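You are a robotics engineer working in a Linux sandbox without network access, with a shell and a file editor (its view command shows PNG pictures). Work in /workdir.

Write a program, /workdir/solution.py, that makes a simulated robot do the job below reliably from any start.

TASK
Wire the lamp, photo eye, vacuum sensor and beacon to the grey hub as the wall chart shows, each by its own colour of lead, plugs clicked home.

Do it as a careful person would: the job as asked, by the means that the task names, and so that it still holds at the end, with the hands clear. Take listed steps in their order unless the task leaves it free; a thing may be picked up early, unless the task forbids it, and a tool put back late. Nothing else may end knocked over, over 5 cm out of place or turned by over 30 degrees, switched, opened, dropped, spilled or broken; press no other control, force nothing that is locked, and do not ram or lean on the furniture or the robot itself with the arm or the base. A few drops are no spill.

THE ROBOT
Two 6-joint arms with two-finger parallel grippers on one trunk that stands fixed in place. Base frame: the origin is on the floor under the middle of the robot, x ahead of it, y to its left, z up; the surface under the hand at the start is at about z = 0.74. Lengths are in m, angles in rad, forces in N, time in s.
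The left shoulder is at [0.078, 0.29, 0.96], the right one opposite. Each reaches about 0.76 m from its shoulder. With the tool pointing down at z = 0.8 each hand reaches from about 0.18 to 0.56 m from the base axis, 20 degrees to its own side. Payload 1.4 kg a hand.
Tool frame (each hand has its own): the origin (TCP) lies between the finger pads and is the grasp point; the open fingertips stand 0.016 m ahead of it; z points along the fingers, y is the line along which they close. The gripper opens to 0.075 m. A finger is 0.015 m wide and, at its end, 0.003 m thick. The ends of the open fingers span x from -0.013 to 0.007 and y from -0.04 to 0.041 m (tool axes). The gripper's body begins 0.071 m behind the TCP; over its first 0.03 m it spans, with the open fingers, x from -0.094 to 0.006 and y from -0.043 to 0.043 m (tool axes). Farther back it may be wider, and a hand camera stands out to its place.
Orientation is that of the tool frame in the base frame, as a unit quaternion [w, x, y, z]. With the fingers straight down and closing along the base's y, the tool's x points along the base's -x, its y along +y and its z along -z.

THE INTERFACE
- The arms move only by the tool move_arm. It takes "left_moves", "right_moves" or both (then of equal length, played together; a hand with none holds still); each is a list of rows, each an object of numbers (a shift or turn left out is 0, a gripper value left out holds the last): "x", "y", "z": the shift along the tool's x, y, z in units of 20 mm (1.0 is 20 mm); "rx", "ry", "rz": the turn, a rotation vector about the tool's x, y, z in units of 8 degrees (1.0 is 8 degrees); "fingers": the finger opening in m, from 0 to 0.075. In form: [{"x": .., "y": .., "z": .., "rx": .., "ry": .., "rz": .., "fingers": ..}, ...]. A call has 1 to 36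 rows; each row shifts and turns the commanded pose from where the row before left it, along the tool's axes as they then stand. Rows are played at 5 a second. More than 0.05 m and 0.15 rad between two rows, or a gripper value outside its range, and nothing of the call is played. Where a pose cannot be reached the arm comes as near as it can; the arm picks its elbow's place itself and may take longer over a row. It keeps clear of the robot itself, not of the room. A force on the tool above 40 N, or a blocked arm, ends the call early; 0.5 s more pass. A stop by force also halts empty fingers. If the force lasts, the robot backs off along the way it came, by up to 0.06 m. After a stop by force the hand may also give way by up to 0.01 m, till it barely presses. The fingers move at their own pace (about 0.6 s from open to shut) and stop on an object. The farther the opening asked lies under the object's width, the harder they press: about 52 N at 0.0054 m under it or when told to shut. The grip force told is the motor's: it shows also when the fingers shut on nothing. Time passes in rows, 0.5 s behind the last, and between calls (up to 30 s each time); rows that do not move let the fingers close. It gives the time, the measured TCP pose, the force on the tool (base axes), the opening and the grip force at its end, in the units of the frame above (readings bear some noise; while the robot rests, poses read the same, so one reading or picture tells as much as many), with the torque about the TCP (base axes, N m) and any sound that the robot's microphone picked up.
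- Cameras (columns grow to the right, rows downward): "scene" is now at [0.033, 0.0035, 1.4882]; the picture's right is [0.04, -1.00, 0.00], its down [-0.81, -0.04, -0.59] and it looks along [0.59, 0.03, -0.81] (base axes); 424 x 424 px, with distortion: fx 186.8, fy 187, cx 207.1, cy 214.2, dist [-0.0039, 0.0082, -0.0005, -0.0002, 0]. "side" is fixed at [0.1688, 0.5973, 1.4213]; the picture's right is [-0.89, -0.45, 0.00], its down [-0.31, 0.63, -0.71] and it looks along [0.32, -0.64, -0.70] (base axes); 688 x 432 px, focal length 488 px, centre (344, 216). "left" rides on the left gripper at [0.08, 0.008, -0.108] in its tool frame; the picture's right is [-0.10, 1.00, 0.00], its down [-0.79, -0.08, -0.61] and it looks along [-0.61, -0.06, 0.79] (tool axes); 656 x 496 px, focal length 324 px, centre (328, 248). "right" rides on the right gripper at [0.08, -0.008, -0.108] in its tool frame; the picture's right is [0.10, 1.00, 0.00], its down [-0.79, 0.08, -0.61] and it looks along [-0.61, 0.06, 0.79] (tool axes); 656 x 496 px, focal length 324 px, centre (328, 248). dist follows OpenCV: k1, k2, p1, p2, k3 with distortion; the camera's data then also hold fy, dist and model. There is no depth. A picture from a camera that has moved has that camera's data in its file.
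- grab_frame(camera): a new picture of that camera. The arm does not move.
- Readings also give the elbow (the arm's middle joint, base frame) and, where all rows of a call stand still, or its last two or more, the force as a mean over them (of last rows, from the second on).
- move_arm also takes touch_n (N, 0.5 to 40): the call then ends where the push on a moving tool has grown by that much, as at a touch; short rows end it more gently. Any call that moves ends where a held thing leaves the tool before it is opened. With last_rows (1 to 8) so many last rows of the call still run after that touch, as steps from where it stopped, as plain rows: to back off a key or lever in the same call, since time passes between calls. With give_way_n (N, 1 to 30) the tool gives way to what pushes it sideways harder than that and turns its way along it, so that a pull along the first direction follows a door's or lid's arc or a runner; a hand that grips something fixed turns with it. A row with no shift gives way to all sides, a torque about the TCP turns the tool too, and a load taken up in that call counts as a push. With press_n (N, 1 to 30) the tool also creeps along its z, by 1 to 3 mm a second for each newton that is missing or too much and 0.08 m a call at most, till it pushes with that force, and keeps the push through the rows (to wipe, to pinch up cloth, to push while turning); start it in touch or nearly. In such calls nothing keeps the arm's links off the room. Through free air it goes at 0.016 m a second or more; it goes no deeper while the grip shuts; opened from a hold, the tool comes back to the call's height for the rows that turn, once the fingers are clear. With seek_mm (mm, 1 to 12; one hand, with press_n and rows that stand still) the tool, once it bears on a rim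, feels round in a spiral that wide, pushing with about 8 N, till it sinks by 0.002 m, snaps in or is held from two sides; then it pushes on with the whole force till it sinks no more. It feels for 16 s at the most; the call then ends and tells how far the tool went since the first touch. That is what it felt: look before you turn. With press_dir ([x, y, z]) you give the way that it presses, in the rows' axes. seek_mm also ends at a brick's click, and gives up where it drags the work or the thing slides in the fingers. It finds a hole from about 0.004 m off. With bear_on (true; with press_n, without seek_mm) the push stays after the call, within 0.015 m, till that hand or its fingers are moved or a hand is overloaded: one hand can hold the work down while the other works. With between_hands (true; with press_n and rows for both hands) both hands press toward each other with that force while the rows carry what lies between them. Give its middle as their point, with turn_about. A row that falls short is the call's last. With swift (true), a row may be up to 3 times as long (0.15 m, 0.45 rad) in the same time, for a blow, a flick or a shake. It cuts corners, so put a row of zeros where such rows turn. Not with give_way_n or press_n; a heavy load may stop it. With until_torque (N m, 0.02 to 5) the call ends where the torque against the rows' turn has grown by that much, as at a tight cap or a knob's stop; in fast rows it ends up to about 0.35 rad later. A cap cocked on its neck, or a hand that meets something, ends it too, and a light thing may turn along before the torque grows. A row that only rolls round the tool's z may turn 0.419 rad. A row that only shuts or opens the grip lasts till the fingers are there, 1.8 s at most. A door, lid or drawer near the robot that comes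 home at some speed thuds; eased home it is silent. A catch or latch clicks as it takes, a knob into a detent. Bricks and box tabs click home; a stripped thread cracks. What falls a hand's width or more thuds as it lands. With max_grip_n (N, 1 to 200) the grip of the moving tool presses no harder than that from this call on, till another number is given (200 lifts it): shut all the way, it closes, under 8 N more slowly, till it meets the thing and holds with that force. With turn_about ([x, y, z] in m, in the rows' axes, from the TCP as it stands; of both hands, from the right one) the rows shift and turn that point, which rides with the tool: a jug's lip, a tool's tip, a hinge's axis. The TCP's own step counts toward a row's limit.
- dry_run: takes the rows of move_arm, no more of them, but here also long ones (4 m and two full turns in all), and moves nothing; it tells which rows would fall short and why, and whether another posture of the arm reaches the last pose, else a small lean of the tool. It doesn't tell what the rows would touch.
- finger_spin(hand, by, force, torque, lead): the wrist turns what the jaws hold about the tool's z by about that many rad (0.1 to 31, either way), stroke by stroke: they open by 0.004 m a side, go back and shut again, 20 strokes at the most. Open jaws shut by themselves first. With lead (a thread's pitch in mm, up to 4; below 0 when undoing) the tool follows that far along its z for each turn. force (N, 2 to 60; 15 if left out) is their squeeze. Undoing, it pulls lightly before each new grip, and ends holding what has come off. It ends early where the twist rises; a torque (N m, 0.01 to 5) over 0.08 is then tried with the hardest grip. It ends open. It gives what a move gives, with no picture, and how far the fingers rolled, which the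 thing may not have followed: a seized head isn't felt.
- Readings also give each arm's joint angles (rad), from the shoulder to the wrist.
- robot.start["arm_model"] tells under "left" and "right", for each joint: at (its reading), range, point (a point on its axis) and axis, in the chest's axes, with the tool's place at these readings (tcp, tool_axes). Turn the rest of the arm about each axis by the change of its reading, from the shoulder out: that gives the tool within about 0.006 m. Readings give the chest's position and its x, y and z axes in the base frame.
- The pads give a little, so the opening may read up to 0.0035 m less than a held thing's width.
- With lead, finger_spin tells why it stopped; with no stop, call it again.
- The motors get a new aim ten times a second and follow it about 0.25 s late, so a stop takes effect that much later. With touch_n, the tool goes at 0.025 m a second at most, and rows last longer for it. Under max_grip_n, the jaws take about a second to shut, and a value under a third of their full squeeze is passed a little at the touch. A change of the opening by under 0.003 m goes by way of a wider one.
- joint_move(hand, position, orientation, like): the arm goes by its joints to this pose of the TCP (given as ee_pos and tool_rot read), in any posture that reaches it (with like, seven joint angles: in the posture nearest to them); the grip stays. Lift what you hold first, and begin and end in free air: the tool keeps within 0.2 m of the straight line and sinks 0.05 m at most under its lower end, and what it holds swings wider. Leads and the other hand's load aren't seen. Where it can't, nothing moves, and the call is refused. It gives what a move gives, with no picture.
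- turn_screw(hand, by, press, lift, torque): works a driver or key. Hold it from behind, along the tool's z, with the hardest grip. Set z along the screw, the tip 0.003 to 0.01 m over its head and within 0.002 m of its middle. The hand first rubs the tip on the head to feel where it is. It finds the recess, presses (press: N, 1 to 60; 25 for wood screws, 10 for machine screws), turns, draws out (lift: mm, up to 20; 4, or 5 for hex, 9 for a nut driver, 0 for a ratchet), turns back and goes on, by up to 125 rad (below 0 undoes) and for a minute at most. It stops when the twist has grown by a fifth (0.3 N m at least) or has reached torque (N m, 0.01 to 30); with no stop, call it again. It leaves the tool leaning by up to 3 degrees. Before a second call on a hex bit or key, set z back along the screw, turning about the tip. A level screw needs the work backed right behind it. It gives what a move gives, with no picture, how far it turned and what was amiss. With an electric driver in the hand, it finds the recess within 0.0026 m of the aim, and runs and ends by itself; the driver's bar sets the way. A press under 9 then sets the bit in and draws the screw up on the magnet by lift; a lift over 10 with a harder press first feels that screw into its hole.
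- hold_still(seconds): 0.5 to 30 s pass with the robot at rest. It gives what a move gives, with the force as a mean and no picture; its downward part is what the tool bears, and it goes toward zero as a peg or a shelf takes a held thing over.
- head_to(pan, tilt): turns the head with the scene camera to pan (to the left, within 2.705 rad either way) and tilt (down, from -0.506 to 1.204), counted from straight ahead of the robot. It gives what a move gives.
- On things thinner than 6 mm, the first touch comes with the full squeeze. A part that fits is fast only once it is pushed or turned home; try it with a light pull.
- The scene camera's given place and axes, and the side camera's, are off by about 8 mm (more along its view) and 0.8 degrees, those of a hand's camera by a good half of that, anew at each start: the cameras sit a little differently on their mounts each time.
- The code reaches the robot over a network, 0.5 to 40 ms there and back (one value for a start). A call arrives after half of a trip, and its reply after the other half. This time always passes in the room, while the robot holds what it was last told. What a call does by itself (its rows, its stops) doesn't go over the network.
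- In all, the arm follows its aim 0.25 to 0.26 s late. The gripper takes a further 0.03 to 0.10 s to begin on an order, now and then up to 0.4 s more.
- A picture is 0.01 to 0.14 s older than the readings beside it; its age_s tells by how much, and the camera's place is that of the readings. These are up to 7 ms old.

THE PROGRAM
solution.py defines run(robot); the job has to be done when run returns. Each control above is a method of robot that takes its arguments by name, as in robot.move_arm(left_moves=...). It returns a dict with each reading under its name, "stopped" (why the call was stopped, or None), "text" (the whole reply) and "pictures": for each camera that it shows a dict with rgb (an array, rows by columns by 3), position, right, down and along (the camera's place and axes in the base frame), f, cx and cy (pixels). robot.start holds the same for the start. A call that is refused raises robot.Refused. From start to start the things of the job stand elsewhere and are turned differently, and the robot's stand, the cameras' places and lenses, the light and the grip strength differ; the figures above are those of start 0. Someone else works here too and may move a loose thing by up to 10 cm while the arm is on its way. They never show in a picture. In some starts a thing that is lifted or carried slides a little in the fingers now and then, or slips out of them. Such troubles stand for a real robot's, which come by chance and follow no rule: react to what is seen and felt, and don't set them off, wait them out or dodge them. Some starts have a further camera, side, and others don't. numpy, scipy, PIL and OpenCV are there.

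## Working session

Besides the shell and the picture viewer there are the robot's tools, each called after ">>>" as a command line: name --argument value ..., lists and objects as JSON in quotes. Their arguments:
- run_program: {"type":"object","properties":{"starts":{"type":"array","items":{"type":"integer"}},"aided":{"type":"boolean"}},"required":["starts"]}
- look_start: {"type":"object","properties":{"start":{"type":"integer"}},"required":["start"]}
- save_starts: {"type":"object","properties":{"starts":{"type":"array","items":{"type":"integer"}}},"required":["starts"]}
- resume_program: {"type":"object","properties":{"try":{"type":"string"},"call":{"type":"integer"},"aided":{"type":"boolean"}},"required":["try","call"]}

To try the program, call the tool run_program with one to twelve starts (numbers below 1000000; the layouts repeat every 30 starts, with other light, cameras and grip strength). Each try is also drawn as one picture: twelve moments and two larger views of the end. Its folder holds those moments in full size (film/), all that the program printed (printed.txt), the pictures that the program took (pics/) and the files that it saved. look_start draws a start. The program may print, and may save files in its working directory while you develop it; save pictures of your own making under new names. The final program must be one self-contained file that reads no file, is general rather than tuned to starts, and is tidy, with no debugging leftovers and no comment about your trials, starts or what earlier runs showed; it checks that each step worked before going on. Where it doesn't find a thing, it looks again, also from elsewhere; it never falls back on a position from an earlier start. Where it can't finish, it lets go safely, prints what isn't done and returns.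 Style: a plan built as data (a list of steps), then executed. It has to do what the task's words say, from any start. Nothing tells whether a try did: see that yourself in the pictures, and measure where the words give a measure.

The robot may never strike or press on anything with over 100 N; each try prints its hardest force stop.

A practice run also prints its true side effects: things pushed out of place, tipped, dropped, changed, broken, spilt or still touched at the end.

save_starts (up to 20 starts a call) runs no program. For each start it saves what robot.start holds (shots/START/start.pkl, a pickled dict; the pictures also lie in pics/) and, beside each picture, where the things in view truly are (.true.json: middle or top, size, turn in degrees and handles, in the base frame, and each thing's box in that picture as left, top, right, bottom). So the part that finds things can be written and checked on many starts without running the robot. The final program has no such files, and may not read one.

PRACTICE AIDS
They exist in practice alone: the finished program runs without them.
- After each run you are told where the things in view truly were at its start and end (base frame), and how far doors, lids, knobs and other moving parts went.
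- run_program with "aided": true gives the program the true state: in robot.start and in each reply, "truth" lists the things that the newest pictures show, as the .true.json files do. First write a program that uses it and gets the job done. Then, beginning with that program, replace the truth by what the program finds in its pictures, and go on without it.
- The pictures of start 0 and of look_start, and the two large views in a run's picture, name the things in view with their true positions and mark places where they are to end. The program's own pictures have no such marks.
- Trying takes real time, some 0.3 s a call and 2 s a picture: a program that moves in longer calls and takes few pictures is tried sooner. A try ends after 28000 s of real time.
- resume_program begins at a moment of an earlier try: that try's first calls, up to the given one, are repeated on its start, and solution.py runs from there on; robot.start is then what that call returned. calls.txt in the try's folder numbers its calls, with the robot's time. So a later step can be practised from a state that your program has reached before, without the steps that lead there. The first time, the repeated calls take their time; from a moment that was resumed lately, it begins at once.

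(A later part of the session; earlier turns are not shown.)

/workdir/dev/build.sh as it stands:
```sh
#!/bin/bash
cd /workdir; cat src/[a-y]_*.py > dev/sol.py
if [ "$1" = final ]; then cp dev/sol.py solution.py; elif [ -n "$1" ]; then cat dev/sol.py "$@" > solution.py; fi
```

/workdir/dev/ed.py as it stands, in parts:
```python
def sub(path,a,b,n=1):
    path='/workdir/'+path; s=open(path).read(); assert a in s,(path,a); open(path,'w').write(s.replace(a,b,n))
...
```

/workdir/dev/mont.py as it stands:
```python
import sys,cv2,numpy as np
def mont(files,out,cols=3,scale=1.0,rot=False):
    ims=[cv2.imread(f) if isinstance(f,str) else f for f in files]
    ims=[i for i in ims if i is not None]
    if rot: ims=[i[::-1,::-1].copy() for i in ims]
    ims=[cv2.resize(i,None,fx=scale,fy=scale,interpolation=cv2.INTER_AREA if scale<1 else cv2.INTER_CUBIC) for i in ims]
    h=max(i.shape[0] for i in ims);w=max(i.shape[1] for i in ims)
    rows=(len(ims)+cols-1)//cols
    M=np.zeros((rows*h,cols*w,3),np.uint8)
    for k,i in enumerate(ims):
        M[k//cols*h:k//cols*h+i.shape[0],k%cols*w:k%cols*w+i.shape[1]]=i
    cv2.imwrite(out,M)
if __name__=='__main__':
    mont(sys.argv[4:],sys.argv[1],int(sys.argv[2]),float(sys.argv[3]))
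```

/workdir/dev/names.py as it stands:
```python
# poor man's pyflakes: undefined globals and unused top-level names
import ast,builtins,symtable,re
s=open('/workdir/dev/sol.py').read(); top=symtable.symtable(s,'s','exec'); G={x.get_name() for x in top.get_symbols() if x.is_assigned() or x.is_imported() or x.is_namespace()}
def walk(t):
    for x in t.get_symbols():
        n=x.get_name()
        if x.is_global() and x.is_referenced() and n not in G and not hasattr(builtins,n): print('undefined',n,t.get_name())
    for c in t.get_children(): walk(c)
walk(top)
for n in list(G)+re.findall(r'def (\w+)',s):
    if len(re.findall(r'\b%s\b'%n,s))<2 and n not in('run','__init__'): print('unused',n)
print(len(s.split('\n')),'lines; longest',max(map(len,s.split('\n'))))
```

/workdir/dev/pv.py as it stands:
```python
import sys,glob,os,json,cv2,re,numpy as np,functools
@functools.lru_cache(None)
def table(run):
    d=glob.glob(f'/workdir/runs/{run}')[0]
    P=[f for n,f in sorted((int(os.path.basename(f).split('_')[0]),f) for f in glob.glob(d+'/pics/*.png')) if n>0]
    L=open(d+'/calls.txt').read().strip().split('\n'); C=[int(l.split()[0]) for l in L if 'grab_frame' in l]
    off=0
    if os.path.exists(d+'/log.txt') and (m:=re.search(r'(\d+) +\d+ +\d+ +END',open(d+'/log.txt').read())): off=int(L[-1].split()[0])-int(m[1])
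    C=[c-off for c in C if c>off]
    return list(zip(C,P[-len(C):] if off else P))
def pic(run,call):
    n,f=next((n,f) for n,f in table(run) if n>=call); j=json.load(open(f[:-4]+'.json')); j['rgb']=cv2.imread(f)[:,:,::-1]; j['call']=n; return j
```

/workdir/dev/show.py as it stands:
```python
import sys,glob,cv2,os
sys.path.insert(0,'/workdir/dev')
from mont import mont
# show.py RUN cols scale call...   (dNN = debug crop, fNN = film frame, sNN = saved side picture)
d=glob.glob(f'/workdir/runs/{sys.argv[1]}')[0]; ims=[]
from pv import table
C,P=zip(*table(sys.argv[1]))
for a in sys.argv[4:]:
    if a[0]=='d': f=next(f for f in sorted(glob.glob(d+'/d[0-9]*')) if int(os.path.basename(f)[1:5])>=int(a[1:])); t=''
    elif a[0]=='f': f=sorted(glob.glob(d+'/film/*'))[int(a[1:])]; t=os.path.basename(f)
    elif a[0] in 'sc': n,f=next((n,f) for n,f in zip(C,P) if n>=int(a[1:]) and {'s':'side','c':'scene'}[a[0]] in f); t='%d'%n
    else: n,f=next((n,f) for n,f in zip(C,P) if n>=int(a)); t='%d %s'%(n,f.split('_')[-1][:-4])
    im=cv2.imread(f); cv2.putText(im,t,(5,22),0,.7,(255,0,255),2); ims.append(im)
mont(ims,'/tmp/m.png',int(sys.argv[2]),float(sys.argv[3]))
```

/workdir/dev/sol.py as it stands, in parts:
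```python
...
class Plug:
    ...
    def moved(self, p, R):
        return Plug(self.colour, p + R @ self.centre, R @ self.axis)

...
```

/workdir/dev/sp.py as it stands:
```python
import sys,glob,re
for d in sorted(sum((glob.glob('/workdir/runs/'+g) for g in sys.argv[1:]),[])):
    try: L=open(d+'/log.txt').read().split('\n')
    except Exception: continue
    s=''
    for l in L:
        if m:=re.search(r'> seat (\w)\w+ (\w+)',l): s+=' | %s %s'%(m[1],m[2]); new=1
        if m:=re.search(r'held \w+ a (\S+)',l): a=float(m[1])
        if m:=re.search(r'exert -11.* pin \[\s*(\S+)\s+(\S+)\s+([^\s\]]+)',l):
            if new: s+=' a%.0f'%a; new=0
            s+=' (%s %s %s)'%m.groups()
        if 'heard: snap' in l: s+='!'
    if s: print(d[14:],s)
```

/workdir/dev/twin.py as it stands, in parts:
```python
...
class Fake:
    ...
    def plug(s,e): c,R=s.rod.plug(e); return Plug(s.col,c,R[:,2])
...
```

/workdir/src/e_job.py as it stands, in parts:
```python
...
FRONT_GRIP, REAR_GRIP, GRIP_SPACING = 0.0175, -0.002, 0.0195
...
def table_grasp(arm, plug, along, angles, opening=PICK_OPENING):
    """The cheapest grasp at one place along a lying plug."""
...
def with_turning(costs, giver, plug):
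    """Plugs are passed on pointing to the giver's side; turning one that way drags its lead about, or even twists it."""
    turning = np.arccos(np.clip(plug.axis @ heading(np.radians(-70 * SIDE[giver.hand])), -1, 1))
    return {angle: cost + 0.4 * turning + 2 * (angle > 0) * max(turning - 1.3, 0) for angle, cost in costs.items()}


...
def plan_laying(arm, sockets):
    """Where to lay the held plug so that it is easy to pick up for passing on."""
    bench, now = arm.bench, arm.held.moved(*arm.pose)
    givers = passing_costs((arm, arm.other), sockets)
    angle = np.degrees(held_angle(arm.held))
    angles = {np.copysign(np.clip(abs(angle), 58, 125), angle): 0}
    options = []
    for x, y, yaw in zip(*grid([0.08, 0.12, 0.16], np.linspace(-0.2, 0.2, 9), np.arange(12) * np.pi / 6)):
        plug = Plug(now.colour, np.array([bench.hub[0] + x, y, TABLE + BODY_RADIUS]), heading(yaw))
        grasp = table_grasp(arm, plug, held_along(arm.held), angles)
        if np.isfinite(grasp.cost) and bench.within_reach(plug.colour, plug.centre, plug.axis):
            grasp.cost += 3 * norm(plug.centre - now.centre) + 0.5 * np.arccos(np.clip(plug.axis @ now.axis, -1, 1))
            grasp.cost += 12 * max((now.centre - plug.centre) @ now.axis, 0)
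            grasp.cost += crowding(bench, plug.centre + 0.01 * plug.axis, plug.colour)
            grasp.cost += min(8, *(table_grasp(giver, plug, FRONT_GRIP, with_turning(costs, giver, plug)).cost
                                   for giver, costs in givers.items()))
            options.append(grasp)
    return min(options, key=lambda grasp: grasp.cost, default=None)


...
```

```bash
cd /workdir/dev; cat ed.py; cat > e.py <<'EOF'
from ed import *
sub('src/e_job.py','''            grasp.cost += min(8, *(table_grasp(giver, plug, FRONT_GRIP, with_turning(costs, giver, plug)).cost
                                   for giver, costs in givers.items()))
''','''            strayed = plug.moved([0.02, 0, 0], np.eye(3))
            grasp.cost += min(8, *(table_grasp(giver, strayed, FRONT_GRIP, with_turning(costs, giver, plug)).cost
                                   for giver, costs in givers.items()))
''')
EOF
python3 e.py; grep -n "def moved" -A4 ../src/*.py; ./build.sh; time python3 twin.py "trial(LONG+SHORT,0)"
```

```text
def sub(path,a,b,n=1):
    path='/workdir/'+path; s=open(path).read(); assert a in s,(path,a); open(path,'w').write(s.replace(a,b,n))
def between(path,a,b,new):
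    path='/workdir/'+path; s=open(path).read(); i=s.index(a); j=s.index(b,i) if b else len(s); open(path,'w').write(s[:i]+new+s[j:])
../src/b_vision.py:26:    def moved(self, p, R):
../src/b_vision.py-27-        return Plug(self.colour, p + R @ self.centre, R @ self.axis)
../src/b_vision.py-28-
../src/b_vision.py-29-    def seen_from(self, p, R):
../src/b_vision.py-30-        return self.moved(-R.T @ p, R.T)
 1 red    p0 x 0.218 0l>lamp   a -0  77>  90 c 90 | 1r>X2     a -1  96> 270 c255 S 180| apex   3 z   3 near  -2 gap  44 n52 
11 red    p1 x 0.211 0l>lamp   a -8  72> 110 c110 | 1l>X2     a -8 109> 245 c245 S 135| apex   1 z  -0 near  -2 gap  30 n53 
17 red    p2 x 0.220 0l>lamp   a -0  92>  90 c 90 | 1r>X2     a -1 100> 265 c250 S 175| apex   3 z   2 near  -5 gap  16 n52 
29 red    p3 x 0.224 0l>lamp   a -0  81>  77 c 85 | 1r>X2     a  0  95> 280 c250 S 203| apex   1 z   2 near  -1 gap  53 n52 
 7 red    p0 x 0.226 0l>lamp   a -0 100>  85 c 85 | 1r>X2     a 15 102> 270 c255 S 185| apex   3 z   4 near  -0 gap  66 n52 
 3 red    p1 x 0.231 0l>lamp   a -0  96>  90 c 90 | 1l>X2     a  1 122> 253 c245 S 163| apex   3 z   1 near  -0 gap  72 n53 
26 red    p2 x 0.260 0l>lamp   a -0  83>  70 c 70 | 1r>X2     a -1  87> 270 c255 S 200| apex   2 z   2 near  -5 gap  54 n52 
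 4 red    p3 x 0.269 0l>lamp   a -0  97>  70 c 70 | 1l>X2     a  1 107> 243 c235 S 173| apex   2 z   2 near  -1 gap 102 n53 
21 red    p0 x 0.234 0l>lamp   a -0  92>  75 c 75 | 1l>X2     a  0  95> 248 c240 S 173| apex   3 z   4 near  -1 gap  66 n53 
 6 red    p1 x 0.242 0l>lamp   a -0  72> 103 c 95 | 1l>X2     a  0 120> 258 c250 S 155| apex   2 z   1 near  -0 gap  84 n53 
12 red    p2 x 0.244 0l>lamp   a -0  76>  70 c 70 | 1r>X2     a -1  90> 270 c255 S 200| apex   2 z   2 near  -5 gap  37 n52 
 5 red    p3 x 0.276 0l>lamp   a -0  67>  70 c 70 | 1l>X2     a  1  94> 235 c235 S 165| apex   2 z   3 near  -1 gap 110 n53 
 1 green  p0 x 0.218 0l>X3     a -0  85>  95 c 95 | 1r>beacon a  0 201> 239 c255 S 144| apex   5 z   5 near   0 gap  61 n64 
11 green  p1 x 0.211 0l>X3     a -8  93> 126 c110 | 1r>beacon a -8 259> 250 c250 S 124| apex   3 z   0 near  -1 gap  39 n64 
17 green  p2 x 0.220 0l>X3     a -0  75>  90 c 90 | 1r>beacon a  0 110> 263 c255 S 173| apex   3 z   1 near  -2 gap  38 n52 
29 green  p3 x 0.224 0l>X3     a -0 100>  85 c 85 | 1r>beacon a  1 224> 247 c255 S 162| apex   3 z   3 near  -1 gap  60 n64 
 7 green  p0 x 0.226 0l>X3     a -0  98>  86 c 85 | 1r>beacon a  0 173> 300 c255 S 214| apex   2 z   3 near  -1 gap  54 n64 
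 3 green  p1 x 0.231 0l>X3     a -0  82>  96 c 80 | 1l>beacon a-58 171> 234 c218 S 139| apex   2 z   1 near  -1 gap  60 n42 
26 green  p2 x 0.260 0l>X3     a 15  74>  78 c 70 | 1r>beacon a  1 191> 253 c255 S 175| apex   4 z   1 near  -2 gap  85 n66 
 4 green  p3 x 0.269 1l>X3     a -0  68>  70 c 70 | 0r>beacon a  1 135> 315 c255 S 245| apex   7 z   4 near   0 gap 111 n52 
21 green  p0 x 0.234 0l>X3     a -0  83>  68 c 75 S -68| apex  10 z  -2 near   0 gap  76 n127 drag;
 6 green  p1 x 0.242 0l>X3     a -0 109>  87 c 70 | 1l>beacon a-58 195> 220 c221 S 133| apex   3 z   0 near  -1 gap  74 n42 
12 green  p2 x 0.244 0l>X3     a 15 117>  86 c 70 | 1r>beacon a  0 194> 246 c255 S 160| apex   5 z   2 near  -2 gap  69 n102 
 5 green  p3 x 0.276 0l>X3     a -0  69>  70 c 70 | 1r>beacon a  2 231> 270 c255 S 200| apex   2 z   2 near  -1 gap 108 n64 
 1 yellow p0 x 0.218 0r>X1     a 15 263> 275 c275 | 1l>eye    a -0 201> 215 c260 S  60| apex  11 z  16 near  -0 gap  60 n52 
11 yellow p1 x 0.211 0r>X1     a 30 290> 293 c285 | 1l>eye    a -0 243> 210 c255 S  83| apex  12 z  -0 near  -0 gap  53 n52 
17 yellow p2 x 0.220 0r>X1     a 15 257> 280 c280 | 1l>eye    a -0 208> 205 c265 S  75| apex  11 z  15 near  -0 gap  62 n52 
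29 yellow p3 x 0.224 0r>X1     a 15 269> 293 c285 | 1l>eye    a -0 211> 255 c270 S  38| apex  -2 z  23 near  -4 gap  61 n52 
 7 yellow p0 x 0.226 0l>X1     a -0 270> 230 c245 | 1l>eye    a -0 170> 215 c275 S  15| apex   4 z  21 near  -0 gap  68 n53 
 3 yellow p1 x 0.231 0l>X1     a -0 271> 210 c255 | 1l>eye    a -1 145> 288 c280 S -78| apex  13 z   1 near  -0 gap  72 n65 
26 yellow p2 x 0.260 0r>X1     a -0 272> 290 c290 | 1r>eye    a -0 242> 265 c265 S  25| apex  12 z  16 near  -0 gap 102 n53 
 4 yellow p3 x 0.269 0r>X1     a -0 261> 290 c290 | 1l>eye    a -0 157> 208 c260 S  82| apex  12 z   2 near  -0 gap 111 n52 
21 yellow p0 x 0.234 0r>X1     a 15 279> 290 c290 | 1r>eye    a 30 218> 320 c305 S -30| apex  14 z  12 near  -0 gap  76 n53 
 6 yellow p1 x 0.242 0l>X1     a -0 262> 215 c260 | 1l>eye    a -0 197> 253 c290 S -38| apex   2 z  20 near  -1 gap  80 n53 
12 yellow p2 x 0.244 0r>X1     a 15 260> 290 c290 | 1r>eye    a 30 227> 315 c300 S -25| apex  12 z  16 near  -0 gap  85 n53 
 5 yellow p3 x 0.276 0r>X1     a -0 274> 290 c290 | 1l>eye    a -0 151> 215 c260 S  75| apex  14 z   5 near  -0 gap 118 n64 
 1 blue   p0 x 0.218 1r>vacuum a -0 290> 270 c270 | 0r>X4     a -0 246> 270 c270 S   0| apex   1 z  22 near  -0 gap  61 n53 
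11 blue   p1 x 0.211 0r>vacuum a -8 257> 242 c250 | 1r>X4     a -8 239> 257 c250 S -15| apex  11 z  -1 near  -0 gap  53 n53 
17 blue   p2 x 0.220 0r>vacuum a -0 275> 270 c270 | 1r>X4     a -0 254> 270 c270 S  -0| apex  13 z   9 near  -0 gap  62 n53 
29 blue   p3 x 0.224 1r>vacuum a -0 269> 275 c275 | 0r>X4     a -0 251> 275 c275 S  -0| apex  14 z   6 near  -0 gap  66 n53 
 7 blue   p0 x 0.226 0r>vacuum a 15 251> 269 c285 | 1r>X4     a -0 235> 282 c275 S -13| apex  13 z  10 near  -0 gap  68 n53 
 3 blue   p1 x 0.231 0r>vacuum a -0 242> 280 c280 | 1r>X4     a -0 231> 301 c280 S -21| apex  13 z  -0 near  -0 gap  72 n53 
26 blue   p2 x 0.260 0r>vacuum a -0 257> 289 c290 | 1r>X4     a -0 251> 266 c290 S  23| apex  13 z   6 near  -0 gap 102 n53 
 4 blue   p3 x 0.269 0r>vacuum a 15 249> 266 c290 | 1r>X4     a -0 233> 274 c290 S  -8| apex  13 z   3 near  -0 gap 111 n53 
21 blue   p0 x 0.234 0r>vacuum a -0 256> 285 c285 | 1r>X4     a -0 237> 292 c285 S  -7| apex  14 z   9 near  -0 gap  76 n53 
 6 blue   p1 x 0.242 0r>vacuum a -0 257> 282 c290 | 1r>X4     a -0 242> 285 c285 S  -3| apex  13 z  -1 near  -0 gap  84 n65 
12 blue   p2 x 0.244 0r>vacuum a -0 273> 290 c290 | 1r>X4     a -0 250> 305 c290 S -15| apex  14 z   9 near  -0 gap  85 n53 
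 5 blue   p3 x 0.276 1r>vacuum a -0 291> 290 c290 | 0r>X4     a -0 254> 290 c290 S  -0| apex  14 z   7 near   0 gap 118 n53 
red 12 undone 0 side 3 touch 0 apex 2; yellow 12 undone 0 side 1 touch 0 apex 9; green 12 undone 1 side 0 touch 0 apex 4; blue 12 undone 0 side 0 touch 0 apex 12;
real	1m45.596s
user	3m21.240s
sys	0m3.135s
```

```bash
cd /workdir; echo 'SIDEPICS=True' > /tmp/saved.py; dev/build.sh dev/hook.py /tmp/saved.py; python3 dev/names.py
```

```text
1844 lines; longest 129
```

>>> run_program --starts '[59]'

```text
start 59: the program ran to its end; ended at 1454 s after 1018 calls; force stops 0; side effects: none; picture: runs/032_start59/film.png
truly, at the start (base frame, m): yellow lead middle [0.289, -0.219, 0.742]; yellow plug middle [0.306, -0.09, 0.747], turned -7.0 degrees; yellow plug middle [0.276, -0.085, 0.747], turned -27.0 degrees; red lead middle [0.323, 0.248, 0.743]; red plug middle [0.321, 0.113, 0.747], turned 170.0 degrees; red plug middle [0.281, 0.12, 0.747], turned 165.0 degrees; green lead middle [0.378, 0.25, 0.743]; green plug middle [0.422, 0.123, 0.747], turned 12.0 degrees; green plug middle [0.38, 0.115, 0.747], turned 13.0 degrees; blue lead middle [0.349, -0.101, 0.742]; blue plug middle [0.373, 0.032, 0.747], turned -22.0 degrees; blue plug middle [0.331, 0.033, 0.747], turned -161.0 degrees
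truly, at the end (base frame, m): yellow lead middle [0.281, 0.095, 0.828]; yellow plug middle [0.225, 0.204, 0.797], turned 37.0 degrees; yellow plug middle [0.225, 0.095, 0.789], turned 93.0 degrees; red lead middle [0.245, 0.146, 0.841]; red plug middle [0.225, 0.318, 0.797], turned -97.0 degrees; red plug middle [0.225, 0.045, 0.79], turned -96.0 degrees; green lead middle [0.238, -0.118, 0.821]; green plug middle [0.224, -0.288, 0.787], turned 138.0 degrees; green plug middle [0.225, -0.005, 0.789], turned -93.0 degrees; blue lead middle [0.294, -0.129, 0.802]; blue plug middle [0.225, -0.169, 0.793], turned 86.0 degrees; blue plug middle [0.225, -0.054, 0.788], turned -55.0 degrees
```

```bash
cd /workdir; python3 dev/sm.py '032*'; cd dev; python3 sy.py '032*'; python3 sp.py '032*'
```

```text
032_start59 
  75 red: Pr111 H Sllam...... !162:[plug does not click home in lamp] DOWN Pr111 H Sllam. <214 left hand out of reach, approached as far as the a>. <218 left hand out of reach, approached as far as the a> <219 left hand out of reach, approached as far as the a>. <232 left hand out of reach, approached as far as the a> <233 left hand out of reach, approached as far as the a>*. Pl90/s-6.0 DOWN Pl98 H SrX2. <310 right hand out of reach, approached as far as the > <312 right hand out of reach, approached as far as the 
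  330 yellow: Pl98 H !357:[right fingers did not close on plug alone] H !373:[right fingers did not close on plug alone] H !390:[right fingers did not close on plug alone] DOWN Pl-105 H SrX1 <439 right hand out of reach, approached as far as the >. <440 right hand out of reach, approached as far as the > <442 right hand out of reach, approached as far as the > !442:[right arm cannot go on] SrX1 <457 right hand out of reach, approached as far as the >. <458 right hand out of reach, approached as far as the > <459 ri
  690 blue: P DRAGl90/s0.0 Pl111 H Srvac.* Pl-90 H SrX4.* 
  819 green: Pl-70/s-6.0 DOWN Pr-105 H SlX3. !889:[row 1 steps farther than a row can; nothing ] SlX3.* Pl-55/s-6.0 DOWN Pl-70/s-6.0 DOWN Pl-90 H Srbea.* I 
  END 1017 calls 1454s real 2149s missing [] 
032_start59
  red    l>lamp     89 ->   75 cam  75 | r>X2      328 ->  290 cam 262  S  215
  yellow r>X1      258 ->  289 cam 287 | l>eye     125 ->  256 cam 266  S   32
  blue   r>vacuum  263 ->  265 cam 271 | r>X4      240 ->  309 cam 271  S  -44
  green  l>X3      106 ->   93 cam  93 | r>beacon  156 ->  304 cam 251  S  212
032_start59  | l lamp a1 (4.4 -1.5 8.7) (4.9 -0.8 8.6) (4.6 -0.3 7.2) (5.1 1.1 6.8) (2.8 -3.1 6.6) (2.8 -2.6 6.4) | l lamp a-1 (-0.5 0.7 5.1) (-0.4 0.4 1.6) (-0.3 0.7 5.)! (-0.2 0.3 -0.6) | r X2 a15 (0.1 0.6 8.1) | r X2! a15 (-0.9 -2.2 1.3) | r X1 a15 (-0.5 3.1 8.8) | r X1 a14 (0.1 -1.2 3.6)! (0.2 -1.4 0.1) | l eye | l eye | l eye a-0 (-0.5 0.9 3.)! | r vacuum a-2 (-0.2 0.1 6.8)! | r X4 a-1 (0.5 -0.2 5.2)! | l X3 a-0 (3.3 -2.1 6.8) | l X3 a1 (0.6 2.2 3.7)! | r beacon a-8 (-0.3 0.5 5.2)!
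```

View /workdir/runs/032_start59/film.png

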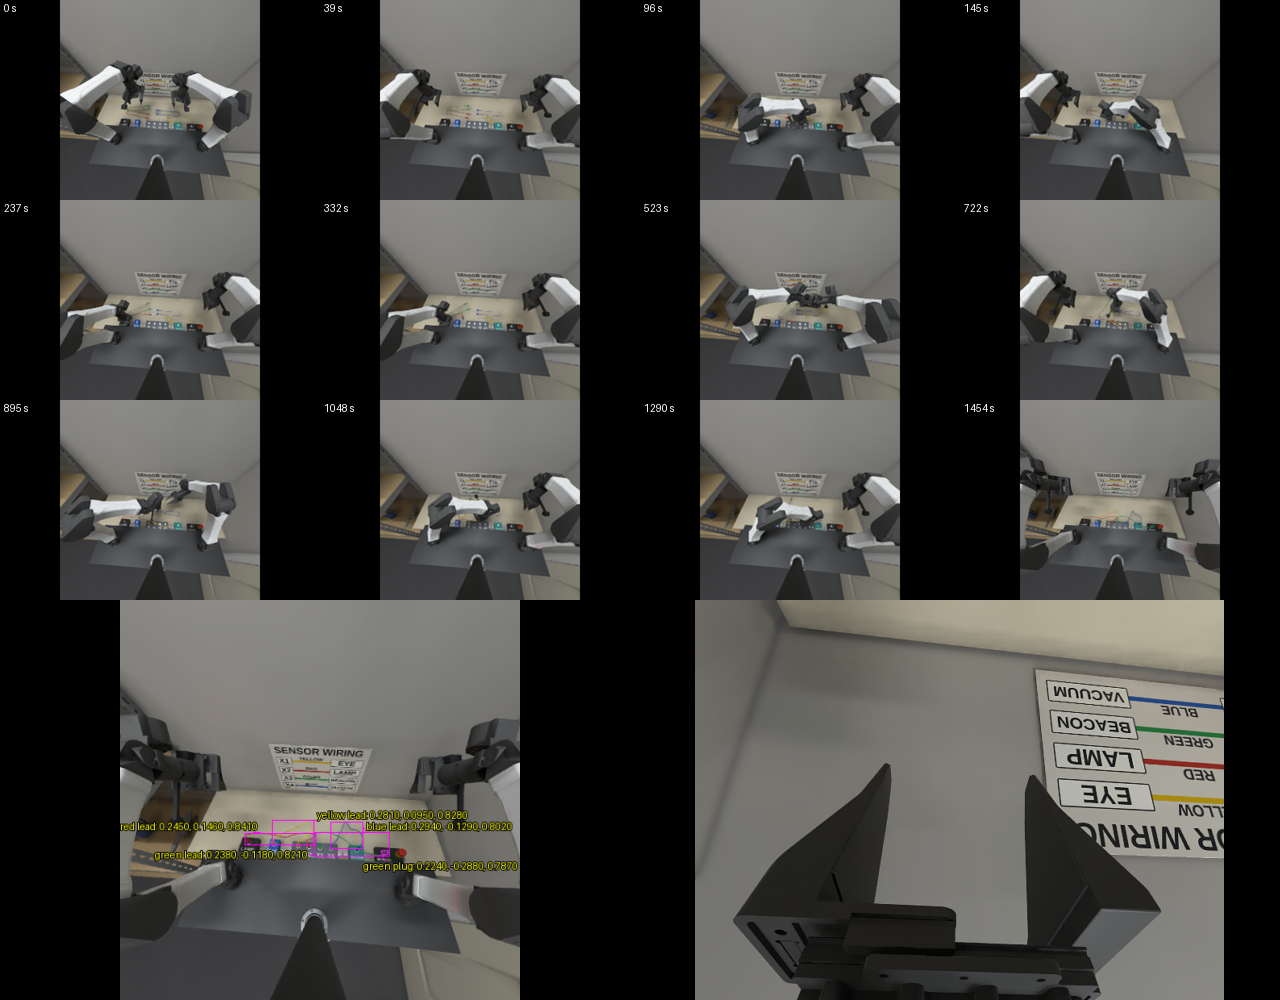

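```bash
cd /workdir; cat dev/lg.sh; dev/lg.sh 032_start59 75 330 170 | grep -v "fit share" | cut -c1-170
```

```text
#!/bin/bash
awk -v a=$2 -v b=$3 '$1+0>=a && $1+0<=b {$2="";$3="";print}' /workdir/runs/$1/log.txt | grep -v "stops so far\|exert 0.0\|> search\|> let_go\|> recover" | cut -c1-${4:-130}
75   chart {'red': ('X2', 'lamp'), 'yellow': ('X1', 'eye'), 'green': ('X3', 'beacon'), 'blue': ('X4', 'vacuum')}
75   > connect red X2 lamp
75   > pick red {'lamp': 0, 'X2': 5}
77   seen rrgbb [0.283 0.114 0.746] yaw -102 [0.324 0.105 0.747] yaw -101
80   grasp right cost 0.9 s 17.5 open 27 a 111 roll 0 [0.282 0.114 0.748]
88   grip right w 12.9 F [-1.3 -2.2 0.7] at [0.277 0.092 0.758] z [ 0.08 0.35 -0.93]
90   held right a 111.1 s 18.0 off 1.7 w 12.9
90   > pass_over right [ 0.779 0.368 1.705 0.518 1.084 -0.652] -0.002 0.000 [ 1. -0. 0.]
92   held right a 111.1 s 18.0 off 1.7 w 12.9
102   grip left w 12.9 F [ 1.1 0. -0. ] at [0.339 0.091 0.917] z [-0.01 -0.94 -0.33]
105   > seat left lamp .
109   held left a -0.1 s -1.7 off -0.6 w 12.9
111   held left a 0.9 s -0.9 off -0.9 w 12.9
120   exert -11.0 F [ 0.4 -0.5 8.9] pin [ 4.4 -1.5 8.7] tilt 1.1
121   exert -20.0 F [-0.5 -0.9 17.8] pin [ 3.8 -1.9 7.8] tilt 1.0
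124   exert -11.0 F [-0.9 -1.5 11.5] pin [ 4.9 -0.8 8.6] tilt 1.2
125   exert -20.0 F [ 0.6 -0.3 16.1] pin [ 4.4 -1.5 8.1] tilt 1.3
130   held left a -0.4 s -2.3 off -0.2 w 12.9
140   exert -11.0 F [ 0.1 -0.6 8.3] pin [ 4.6 -0.3 7.2] tilt 0.7
141   exert -20.0 F [ 1.5 -0.1 14.1] pin [ 4.2 -0.8 6.6] tilt 0.9
144   exert -11.0 F [ 0.4 -2.8 10.3] pin [5.1 1.1 6.8] tilt 1.7
145   exert -20.0 F [-0. -1.9 18.2] pin [4.3 0.8 6. ] tilt 1.7
149   held left a -0.1 s -2.4 off -0.1 w 12.9
156   exert -11.0 F [ 0.7 -1.8 6.8] pin [ 2.8 -3.1 6.6] tilt 0.8
157   exert -20.0 F [ 0.5 -2.4 16.7] pin [ 2.5 -3. 6.2] tilt 1.1
160   exert -11.0 F [-0.1 -2.2 9.8] pin [ 2.8 -2.6 6.4] tilt 1.2
161   exert -20.0 F [-0.4 -2.8 16.9] pin [ 1.7 -2.4 5.6] tilt 1.3
164   > put_down left {'lamp': 0, 'X2': 5}
169   > pick red {'lamp': 0, 'X2': 5}
171   seen rryygbb [0.311 0.086 0.744] yaw -91 [0.317 0.145 0.747] yaw -160
174   grasp right cost 0.9 s 17.5 open 27 a 111 roll 0 [0.311 0.089 0.744]
183   grip right w 13.3 F [-0.2 -1.4 1.1] at [0.309 0.068 0.757] z [ 0.01 0.36 -0.93]
185   held right a 111.8 s 17.5 off 2.1 w 13.3
185   > pass_over right [ 0.776 0.362 1.716 0.504 1.075 -0.65 ] -0.002 0.000 [ 1. -0. 0.]
187   held right a 111.6 s 17.2 off 0.8 w 13.3
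198   grip left w 12.9 F [1.8 0.2 0.1] at [0.342 0.094 0.917] z [ 0. -0.95 -0.32]
201   > seat left lamp .
205   held left a 0.5 s -2.3 off -1.4 w 12.9
207   held left a -0.6 s -3.5 off -0.9 w 12.9
212   exert -11.0 F [ 0.7 -1.4 6. ] pin [-0.5 0.7 5.1] tilt 0.3
213   exert -20.0 F [ 1.1 -1.9 8.5] pin [-1.5 0.4 1.7] tilt 0.3
214   TEXT ["left hand out of reach, approached as far as the arm can: row 1 (row 1: the arm would meet the robot's body; short by 0.007 m and 0.017 rad)"]
214   exert -27.0 F [ 1.8 -1.5 7.8] pin [-1.4 0.6 1.7] tilt 0.3
217   exert -11.0 F [ 1.8 -0.9 5.4] pin [-0.4 0.4 1.6] tilt 1.9
218   TEXT ["left hand out of reach, approached as far as the arm can: row 2 (row 2: the arm would meet the robot's body; short by 0.005 m and 0.017 rad)"]
218   exert -20.0 F [ 1. -1.1 7. ] pin [-0.8 0.3 1.3] tilt 2.0
219   TEXT ["left hand out of reach, approached as far as the arm can: row 1 (row 1: the arm would meet the robot's body; short by 0.006 m and 0.017 rad)"]
219   exert -27.0 F [ 0.9 -1. 7.2] pin [-0.8 0.3 1.3] tilt 2.0
224   held left a -1.0 s -3.9 off -0.8 w 12.9
231   exert -11.0 F [ 1.6 -0.5 5.6] pin [-0.3 0.7 5. ] tilt 1.3
232   TEXT ["left hand out of reach, approached as far as the arm can: row 3 (row 3: the arm would meet the robot's body; short by 0.006 m and 0.017 rad)"]
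232   exert -20.0 F [ 1.2 -0.8 7.7] pin [-0.9 0.8 3.9] tilt 2.3
233   TEXT ["left hand out of reach, approached as far as the arm can: row 1 (row 1: the arm would meet the robot's body; short by 0.007 m and 0.0 rad)"]
233   exert -27.0 F [ 1.5 -1.1 7.8] pin [-0.9 0.8 3.8] tilt 2.3
235   TEXT ['heard: snap']
236   exert -11.0 F [ 1.4 -0.8 7.3] pin [-0.2 0.3 -0.6] tilt 3.1
241   > pick red {'X2': 5}
243   seen ryggbb [0.284 0.164 0.746] yaw -165
245   grasp left cost 4.8 s -6.0 open 27 a 90 roll 0 [0.284 0.165 0.746]
254   grip left w 12.9 F [-0.2 -0.1 0.5] at [0.29 0.166 0.757] z [ 0.01 -0. -1. ]
256   held left a 90.8 s -6.7 off 0.4 w 12.9
256   > put_down left {'X2': 5}
261   > pick red {'X2': 5}
263   seen rggb [0.281 0.13 0.747] yaw 147
265   grasp left cost 2.9 s 17.5 open 27 a 98 roll 24 [0.282 0.13 0.746]
278   grip left w 13.3 F [ 0.2 5. 11. ] at [0.271 0.136 0.757] z [-0.1 -0.45 -0.89]
280   held left a 98.1 s 19.0 off 6.2 w 13.3
280   > pass_over left [ 0.158 -0.277 2.455 0.351 0.954 -0.689] -0.002 0.262 [-0.866 -0.5 0. ]
282   held left a 98.1 s 19.0 off 6.3 w 13.3
294   grip right w 12.9 F [-1.3 -1.2 -0.5] at [0.342 0.151 0.93 ] z [-0.42 0.8 -0.42]
297   > seat right X2 .
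301   held right a 14.7 s -0.6 off 3.7 w 12.9
303   held right a 14.8 s -0.7 off 4.0 w 12.9
309   exert -11.0 F [-0.4 -0.1 10. ] pin [0.1 0.6 8.1] tilt 0.3
310   TEXT ["right hand out of reach, approached as far as the arm can: row 1 (row 1: the arm would meet the robot's body; short by 0.004 m and 0.017 rad)"]
310   exert -20.0 F [-0.8 -0.2 13. ] pin [-0.4 0.8 7.9] tilt 0.4
312   TEXT ["right hand out of reach, approached as far as the arm can: row 34 (row 34: the arm would meet the robot's body; short by 0.004 m and 0.0 rad)"]
313   > seat right X2 .
317   held right a 14.3 s -0.3 off 3.3 w 12.9
319   held right a 14.9 s -0.2 off 3.4 w 12.9
325   TEXT ['heard: snap']
325   exert -11.0 F [0.5 1.7 8.3] pin [-0.9 -2.2 1.3] tilt 0.4
330   > connect yellow X1 eye
330   > pick yellow {'X1': 0, 'eye': 5}
```

```bash
cd /workdir; dev/lg.sh 032_start59 330 690 190 | sed 's/hand out of reach, approached as far as the arm can/OOR/' | grep -v "fit share 0.9\|fit share 1.0\|fit share 0.8"
```

```text
330   > connect yellow X1 eye
330   > pick yellow {'X1': 0, 'eye': 5}
332   seen yygb [ 0.27 -0.102 0.746] yaw 82 [ 0.3 -0.108 0.747] yaw 91
335   grasp left cost 1.3 s 17.5 open 21 a 98 roll 8 [ 0.267 -0.1 0.744]
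345   grip left w 13.3 F [0.3 0.3 2.6] at [ 0.275 -0.084 0.756] z [-0.15 -0.13 -0.98]
347   fit share 0.69 moved [-0.3 -0.1 0.6]
347   fit share 0.75 moved [-0.4 0.3 -0.2] SLID
347   held left a 98.3 s 15.6 off 1.1 w 13.3
347   > pass_over left [ 0.753 0.336 1.839 0.312 0.994 -0.617] -0.004 0.262 [-1. 0. 0.]
349   fit share 0.56 moved [-0.5 0.2 0.5]
349   fit share 0.62 moved [-0.5 0. -0.3] SLID
349   held left a 98.3 s 15.6 off 1.1 w 13.3
353   fit share 0.79 moved [-1.3 3.8 -0.2]
357   grip right w 23.4 F [-0.1 1.4 1.1] at [ 0.34 -0.091 0.921] z [ 0.03 0.92 -0.38]
360   > pass_over left [ 0.753 0.337 1.838 0.312 0.994 -0.618] -0.004 0.262 [-1. 0. 0.]
363   held left a 98.4 s 16.0 off 1.4 w 13.3
373   grip right w 23.1 F [-0.5 0.5 -1.7] at [ 0.34 -0.09 0.922] z [ 0.03 0.92 -0.38]
376   > pass_over left [ 0.752 0.381 1.907 0.198 0.993 -0.618] -0.004 0.262 [-1. 0. 0.]
379   held left a 98.4 s 15.9 off 1.5 w 13.3
383   fit share 0.46 moved [-1.8 -2.2 -0.1]
390   grip right w 23.1 F [-1.3 -1.2 -0.4] at [ 0.34 -0.089 0.9 ] z [ 0.02 0.92 -0.39]
393   > put_down left {'X1': 0, 'eye': 5}
399   > pick yellow {'X1': 0, 'eye': 5}
401   seen yygbb [0.311 0.04 0.745] yaw 77 [ 0.318 -0.027 0.746] yaw 85
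401   grasp left cost 0.9 s 17.5 open 27 a -105 roll 0 [0.311 0.04 0.745]
410   grip left w 12.9 F [-0.5 0.3 1.4] at [0.316 0.061 0.755] z [-0.05 -0.26 -0.96]
412   held left a -103.8 s 18.2 off -0.6 w 12.9
412   > pass_over left [0.17 0.379 1.944 0.906 0.81 1.444] -0.002 0.262 [-0.966 0.259 0. ]
414   held left a -104.3 s 18.2 off -0.5 w 12.9
418   fit share 0.79 moved [-2.1 -3. -1.5]
424   grip right w 12.9 F [ 1.3 1. -0.2] at [0.333 0.065 0.928] z [ 0.26 0.95 -0.19]
427   > seat right X1 .
431   held right a 15.3 s -1.4 off 0.7 w 12.9
434   held right a 14.6 s -1.4 off 0.6 w 12.9
439   TEXT ["right OOR: row 3 (row 3: the arm would meet the robot's body; short by 0.005 m and 0.017 rad)"]
439   exert -11.0 F [-0.4 -2. 10. ] pin [-0.5 3.1 8.8] tilt 0.6
440   TEXT ["right OOR: row 1 (row 1: the arm would meet the robot's body; short by 0.007 m and 0.017 rad)"]
440   exert -20.0 F [-1.3 -0.5 10. ] pin [-0.5 3.2 8.8] tilt 0.6
442   TEXT ["right OOR: row 25 (row 25: the arm would meet the robot's body; short by 0.005 m and 0.0 rad)"]
443   > seat right X1 .
447   held right a 15.1 s -1.7 off 0.9 w 12.9
449   held right a 14.4 s -1.5 off 0.8 w 12.9
457   TEXT ["right OOR: row 5 (row 5: the arm would meet the robot's body; short by 0.006 m and 0.017 rad)"]
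457   exert -11.0 F [-0.5 1.4 9.9] pin [ 0.1 -1.2 3.6] tilt 0.2
458   TEXT ["right OOR: row 1 (row 1: the arm would meet the robot's body; short by 0.006 m and 0.017 rad)"]
458   exert -20.0 F [-0.1 1.9 10.3] pin [ 0.1 -1.2 3.6] tilt 0.2
459   TEXT ["right OOR: row 1 (row 1: the arm would meet the robot's body; short by 0.007 m and 0.017 rad)"]
459   exert -27.0 F [0.1 1.2 9.9] pin [ 0.1 -1.2 3.6] tilt 0.2
462   TEXT ["right OOR: row 4 (row 4: the arm would meet the robot's body; short by 0.004 m and 0.0 rad)", 'heard: snap']
462   exert -11.0 F [-0.8 1.8 9.1] pin [ 0.2 -1.4 0.1] tilt 2.7
467   > pick yellow {'eye': 5}
471   seen yggbb [0.328 0.006 0.744] yaw 43
471   grasp right cost 4.5 s -6.0 open 27 a -90 roll 0 [0.328 0.006 0.744]
481   grip right w 12.9 F [-1.1 -1. 2.2] at [0.323 0.008 0.754] z [ 0. 0.01 -1. ]
483   held right a -89.4 s -2.3 off 2.2 w 12.9
483   > put_down right {'eye': 5}
488   > pick yellow {'eye': 5}
490   seen ygbb [0.322 0.104 0.744] yaw 43
490   grasp left cost 4.5 s 17.5 open 27 a -90 roll 0 [0.322 0.104 0.744]
492   > pick yellow {'eye': 5}
494   seen ygbb [0.32 0.112 0.746] yaw 43
494   grasp left cost 6.7 s 3.0 open 27 a -90 roll 0 [0.32 0.112 0.746]
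496   > pick yellow {'eye': 5}
498   seen ygbb [0.321 0.111 0.746] yaw 43
500   grasp right cost 7.9 s -6.0 open 27 a -90 roll 16 [0.321 0.112 0.744]
513   grip right w 12.9 F [1.6 1.1 2.8] at [0.318 0.105 0.758] z [-0.19 0.2 -0.96]
515   held right a -88.3 s -7.0 off -1.5 w 12.9
515   > put_down right {'eye': 5}
520   > pick yellow {'eye': 5}
522   seen ygbb [0.32 0.107 0.746] yaw 41
522   > drag yellow
524   seen ygbb [0.32 0.107 0.746] yaw 41
524   grasp left cost 1.2 s 0.0 open 22 a -90 roll 0 [0.302 0.092 0.744]
526   > pick yellow {'eye': 5}
528   seen ygbb [0.318 0.109 0.747] yaw 41
528   > drag yellow
530   seen ygbb [0.318 0.109 0.746] yaw 41
530   grasp left cost 2.7 s 0.0 open 22 a 90 roll 8 [0.282 0.068 0.744]
532   > pick yellow {'eye': 5}
534   seen yggbb [0.319 0.109 0.746] yaw 41
534   > drag yellow
536   seen yggbb [0.319 0.108 0.746] yaw 41
536   grasp left cost 3.5 s 0.0 open 22 a 90 roll 0 [0.282 0.042 0.744]
538   > pick yellow {'eye': 5}
540   seen ygbb [0.321 0.107 0.744] yaw 41
540   > drag yellow
542   seen ygbb [0.318 0.108 0.746] yaw 41
542   grasp right cost 3.8 s 0.0 open 22 a -90 roll 8 [0.299 0.091 0.744]
554   grip right w 5.6 F [-0.3 -0.5 0.2] at [0.299 0.09 0.757] z [-0.09 0.11 -0.99]
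559   draw [-2.9 -1.5 9.7] right 5 of 5 at [ 0.283 -0.016 0.794] x [-0.76 -0.65 -0.06] F [1.6 2. 0.1]
563   > pick yellow {'eye': 5}
565   seen ygbb [0.324 0.014 0.744] yaw 34
567   > pick yellow {'eye': 5}
569   seen yggbb [0.326 0.014 0.746] yaw 34
569   grasp right cost 8.5 s 14.5 open 21 a -90 roll -8 [0.326 0.014 0.746]
579   grip right w 12.9 F [-1.2 -1.6 1.9] at [0.337 0.028 0.756] z [ 0.08 -0.11 -0.99]
581   held right a -88.1 s 18.1 off -1.4 w 12.9
581   > pass_over right [0.394 0.545 1.714 0.775 0.759 1.166] -0.002 0.000 [ 0.339 0.92 -0.198]
583   held right a -88.0 s 18.3 off -1.2 w 12.6
587   fit share 0.63 moved [ 0.5 3. -0.7]
594   grip left w 12.9 F [-1.4 1.9 0.2] at [ 0.333 -0.002 0.925] z [ 0.7 -0.32 -0.64]
598   > seat left eye .
600   > seat left eye .
602   > put_down left {'eye': 5}
604   > put_down left {'eye': 5}
606   > put_down left {'eye': 5}
609   TEXT ['heard: thud']
611   > pick yellow {'eye': 5}
616   seen yggbb [ 0.409 -0.006 0.744] yaw 0
616   grasp right cost 4.6 s -6.0 open 27 a -70 roll 0 [ 0.409 -0.006 0.744]
630   grip right w 12.9 F [-1.6 -1.5 0.6] at [ 0.403 -0.006 0.754] z [ 0.35 0. -0.94]
632   held right a -67.1 s -5.4 off 0.0 w 12.9
632   > put_down right {'eye': 5}
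637   > pick yellow {'eye': 5}
639   seen y [ 0.386 -0.133 0.746] yaw -57
639   grasp right cost 0.3 s 17.5 open 27 a -105 roll 8 [ 0.386 -0.133 0.746]
649   grip right w 13.3 F [-0.6 -0.7 1.8] at [ 0.393 -0.149 0.756] z [-0.04 0.29 -0.96]
651   held right a -102.1 s 16.0 off -2.8 w 13.3
651   > pass_over right [-0.022 0.451 1.707 1.049 0.957 1.024] -0.003 0.000 [0.866 0.5 0. ]
653   held right a -102.2 s 16.1 off -2.5 w 13.3
657   fit share 0.74 moved [-0. 1.6 -0.7]
665   grip left w 12.9 F [-0.4 0.9 0.3] at [ 0.383 -0.154 0.913] z [ 0.47 -0.79 -0.39]
669   > seat left eye .
674   held left a -1.2 s -4.0 off -0.0 w 12.6
678   held left a -0.4 s -4.1 off 0.1 w 12.6
684   exert -11.0 F [ 1. -0.8 6.3] pin [-0.5 0.9 3. ] tilt 2.0
685   TEXT ['heard: snap']
685   exert -20.0 F [ 0.8 -0.1 11.9] pin [-1.2 1.8 -2.1] tilt 4.2
690   > connect blue X4 vacuum
690   > pick blue {'vacuum': 0, 'X4': 5}
```

```bash
cd /workdir; grep -n -B1 "setback" runs/032_start59/log.txt | grep -v "^--" | awk '{printf "%s ", $0; if (NR%2==0) print ""}' | sed 's/  */ /g' | cut -c1-220 | awk '{s=index($0,"setback"); print $2, substr($0,s)}'; cd dev; python3 show.py 032_start59 4 0.5 353 369 383 111 130 149 490 609
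```

```text
162 setback: the plug does not click home in lamp 
312 setback: the right arm cannot go on 
357 setback: the right fingers did not close on the plug alone 
373 setback: the right fingers did not close on the plug alone 
390 setback: the right fingers did not close on the plug alone 
442 setback: the right arm cannot go on 
490 setback: the right hand is held back 
494 setback: the right hand is held back 
524 setback: the right hand is held back 
530 setback: the right hand is held back 
536 setback: the right hand is held back 
565 setback: the right hand is held back 
594 setback: the right hand is held back 
598 setback: the right hand is held back 
600 setback: the right hand is held back 
602 setback: the right hand is held back 
604 setback: the right hand is held back 
606 setback: the right hand is held back 
665 setback: the right hand is held back 
889 setback: row 1 steps farther than a row can; nothing moved 
```

```bash
cd /workdir; cat dev/show.py; ls runs/032_start59 | head -20; ls runs/032_start59/pics | head; awk '$1>=488 && $1<=496' runs/032_start59/wrench.txt; awk '$1>=596 && $1<=609' runs/032_start59/wrench.txt
```

```text
import sys,glob,cv2,os
sys.path.insert(0,'/workdir/dev')
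from mont import mont
# show.py RUN cols scale call...   (dNN = debug crop, fNN = film frame, sNN = saved side picture)
d=glob.glob(f'/workdir/runs/{sys.argv[1]}')[0]; ims=[]
from pv import table
C,P=zip(*table(sys.argv[1]))
for a in sys.argv[4:]:
    if a[0]=='d': f=next(f for f in sorted(glob.glob(d+'/d[0-9]*')) if int(os.path.basename(f)[1:5])>=int(a[1:])); t=''
    elif a[0]=='f': f=sorted(glob.glob(d+'/film/*'))[int(a[1:])]; t=os.path.basename(f)
    elif a[0] in 'sc': n,f=next((n,f) for n,f in zip(C,P) if n>=int(a[1:]) and {'s':'side','c':'scene'}[a[0]] in f); t='%d'%n
    else: n,f=next((n,f) for n,f in zip(C,P) if n>=int(a)); t='%d %s'%(n,f.split('_')[-1][:-4])
    im=cv2.imread(f); cv2.putText(im,t,(5,22),0,.7,(255,0,255),2); ims.append(im)
mont(ims,'/tmp/m.png',int(sys.argv[2]),float(sys.argv[3]))
calls.txt
d0080_fit.jpg
d0083_fit.jpg
d0090_fit.jpg
d0092_fit.jpg
d0096_fit.jpg
d0109_fit.jpg
d0111_fit.jpg
d0130_fit.jpg
d0149_fit.jpg
d0174_fit.jpg
d0177_fit.jpg
d0185_fit.jpg
d0187_fit.jpg
d0191_fit.jpg
d0193_fit.jpg
d0205_fit.jpg
d0207_fit.jpg
d0224_fit.jpg
d0245_fit.jpg
000_left.json
000_left.png
000_right.json
000_right.png
000_scene.json
000_scene.png
000_side.json
000_side.png
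004_left.json
004_left.png
488 1 0.873 0.611 0.0 1.648 0.672 1.501 1.389 0.888 0.6541 1.5172 0.8239 1.528 1.4001 -1.4 -0.6 -1.7 0.0 -0.05 0.02 0.0301
489 1 0.66 0.524 0.0 1.689 0.75 1.175 1.691 0.6763 0.5823 1.5905 0.8727 1.2128 1.7163 0.3 0.4 2.1 -0.02 0.01 0.0 0.0749
491 1 -0.236 0.003 0.0 1.962 1.129 1.454 -0.244 -0.1496 -0.0108 1.8288 1.273 1.5498 -0.164 0.2 0.1 -0.3 0.02 -0.02 -0.02 0.0749
492 1 0.648 0.518 0.0 1.716 0.74 1.175 1.688 0.6763 0.5823 1.5905 0.8727 1.2128 1.7163 -2.02 -1.62 0.1 -0.04 -0.02 0.01 0.0749
493 1 0.723 0.66 0.0 1.466 0.808 1.173 1.772 0.7459 0.7345 1.3341 0.951 1.2167 1.7894 -3.2 -2.1 -1.5 0.01 -0.04 0.03 0.0749
495 1 -0.241 -0.003 0.0 1.96 1.14 1.456 -0.251 -0.1487 -0.0109 1.8283 1.2731 1.5502 -0.1633 -0.8 1.0 -1.1 0.0 -0.02 -0.04 0.0749
496 1 0.716 0.654 0.0 1.47 0.82 1.178 1.759 0.7459 0.7345 1.3341 0.951 1.2167 1.7894 -2.17 -1.78 -0.24 0.03 -0.04 0.02 0.0749
596 1 0.286 0.503 0.0 1.78 0.77 0.613 0.963 0.3146 0.4901 1.6989 0.8613 0.6719 1.0093 0.6 0.8 -1.1 -0.01 0.0 0.01 0.0297
597 1 -0.236 0.002 0.0 1.946 1.129 1.456 -0.25 -0.1479 -0.0116 1.8284 1.2729 1.5496 -0.1628 0.5 0.0 -1.1 0.01 -0.06 -0.04 0.0297
598 1 0.274 0.48 0.0 1.78 0.784 0.609 0.946 0.3146 0.4901 1.6989 0.8613 0.6719 1.0093 -2.13 -0.12 0.15 -0.04 0.01 -0.02 0.0297
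599 1 -0.237 -0.002 0.0 1.948 1.133 1.452 -0.25 -0.1479 -0.0116 1.8284 1.2729 1.5496 -0.1628 2.2 -0.5 1.5 0.08 -0.01 -0.05 0.0297
600 1 0.269 0.475 0.0 1.789 0.789 0.613 0.939 0.3146 0.4901 1.6989 0.8613 0.6719 1.0093 -2.13 -0.55 -0.14 0.01 -0.03 0.0 0.0297
601 1 -0.248 0.01 0.0 1.939 1.133 1.449 -0.262 -0.1479 -0.0116 1.8284 1.2729 1.5496 -0.1628 0.6 1.0 -0.6 -0.03 -0.04 -0.02 0.0297
602 1 0.274 0.476 0.0 1.784 0.777 0.616 0.955 0.3146 0.4901 1.6989 0.8613 0.6719 1.0093 -2.59 -0.28 -0.19 -0.04 0.01 -0.04 0.0297
603 1 -0.234 -0.005 0.0 1.951 1.129 1.454 -0.244 -0.1479 -0.0116 1.8284 1.2729 1.5496 -0.1628 0.0 -0.7 0.5 0.02 0.0 -0.02 0.0297
604 1 0.269 0.471 0.0 1.787 0.789 0.616 0.939 0.3146 0.4901 1.6989 0.8613 0.6719 1.0093 -2.67 -0.4 0.17 -0.03 -0.02 0.0 0.0297
605 1 -0.248 0.007 0.0 1.95 1.124 1.45 -0.26 -0.1479 -0.0116 1.8284 1.2729 1.5496 -0.1628 -0.7 0.3 -1.0 0.06 -0.05 -0.01 0.0297
606 1 0.272 0.466 0.0 1.792 0.792 0.616 0.946 0.3146 0.4901 1.6989 0.8613 0.6719 1.0093 -2.57 -0.09 -0.27 -0.01 0.01 0.0 0.0297
607 1 -0.237 0.007 0.0 1.946 1.124 1.452 -0.25 -0.1479 -0.0116 1.8284 1.2729 1.5496 -0.1628 1.2 -0.2 -0.1 0.03 -0.06 -0.03 0.0297
608 1 0.274 0.466 0.0 1.805 0.77 0.614 0.953 0.3146 0.4901 1.6989 0.8613 0.6719 1.0093 -2.33 -0.21 0.09 -0.01 -0.02 -0.01 0.0297
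609 -1 0.885 0.052 0.0 2.196 0.112 1.927 0.508 0.8346 0.0707 2.1703 0.1361 1.8369 0.523 -0.18 0.06 -0.01 0.02 0.02 0.0 0.0297
```

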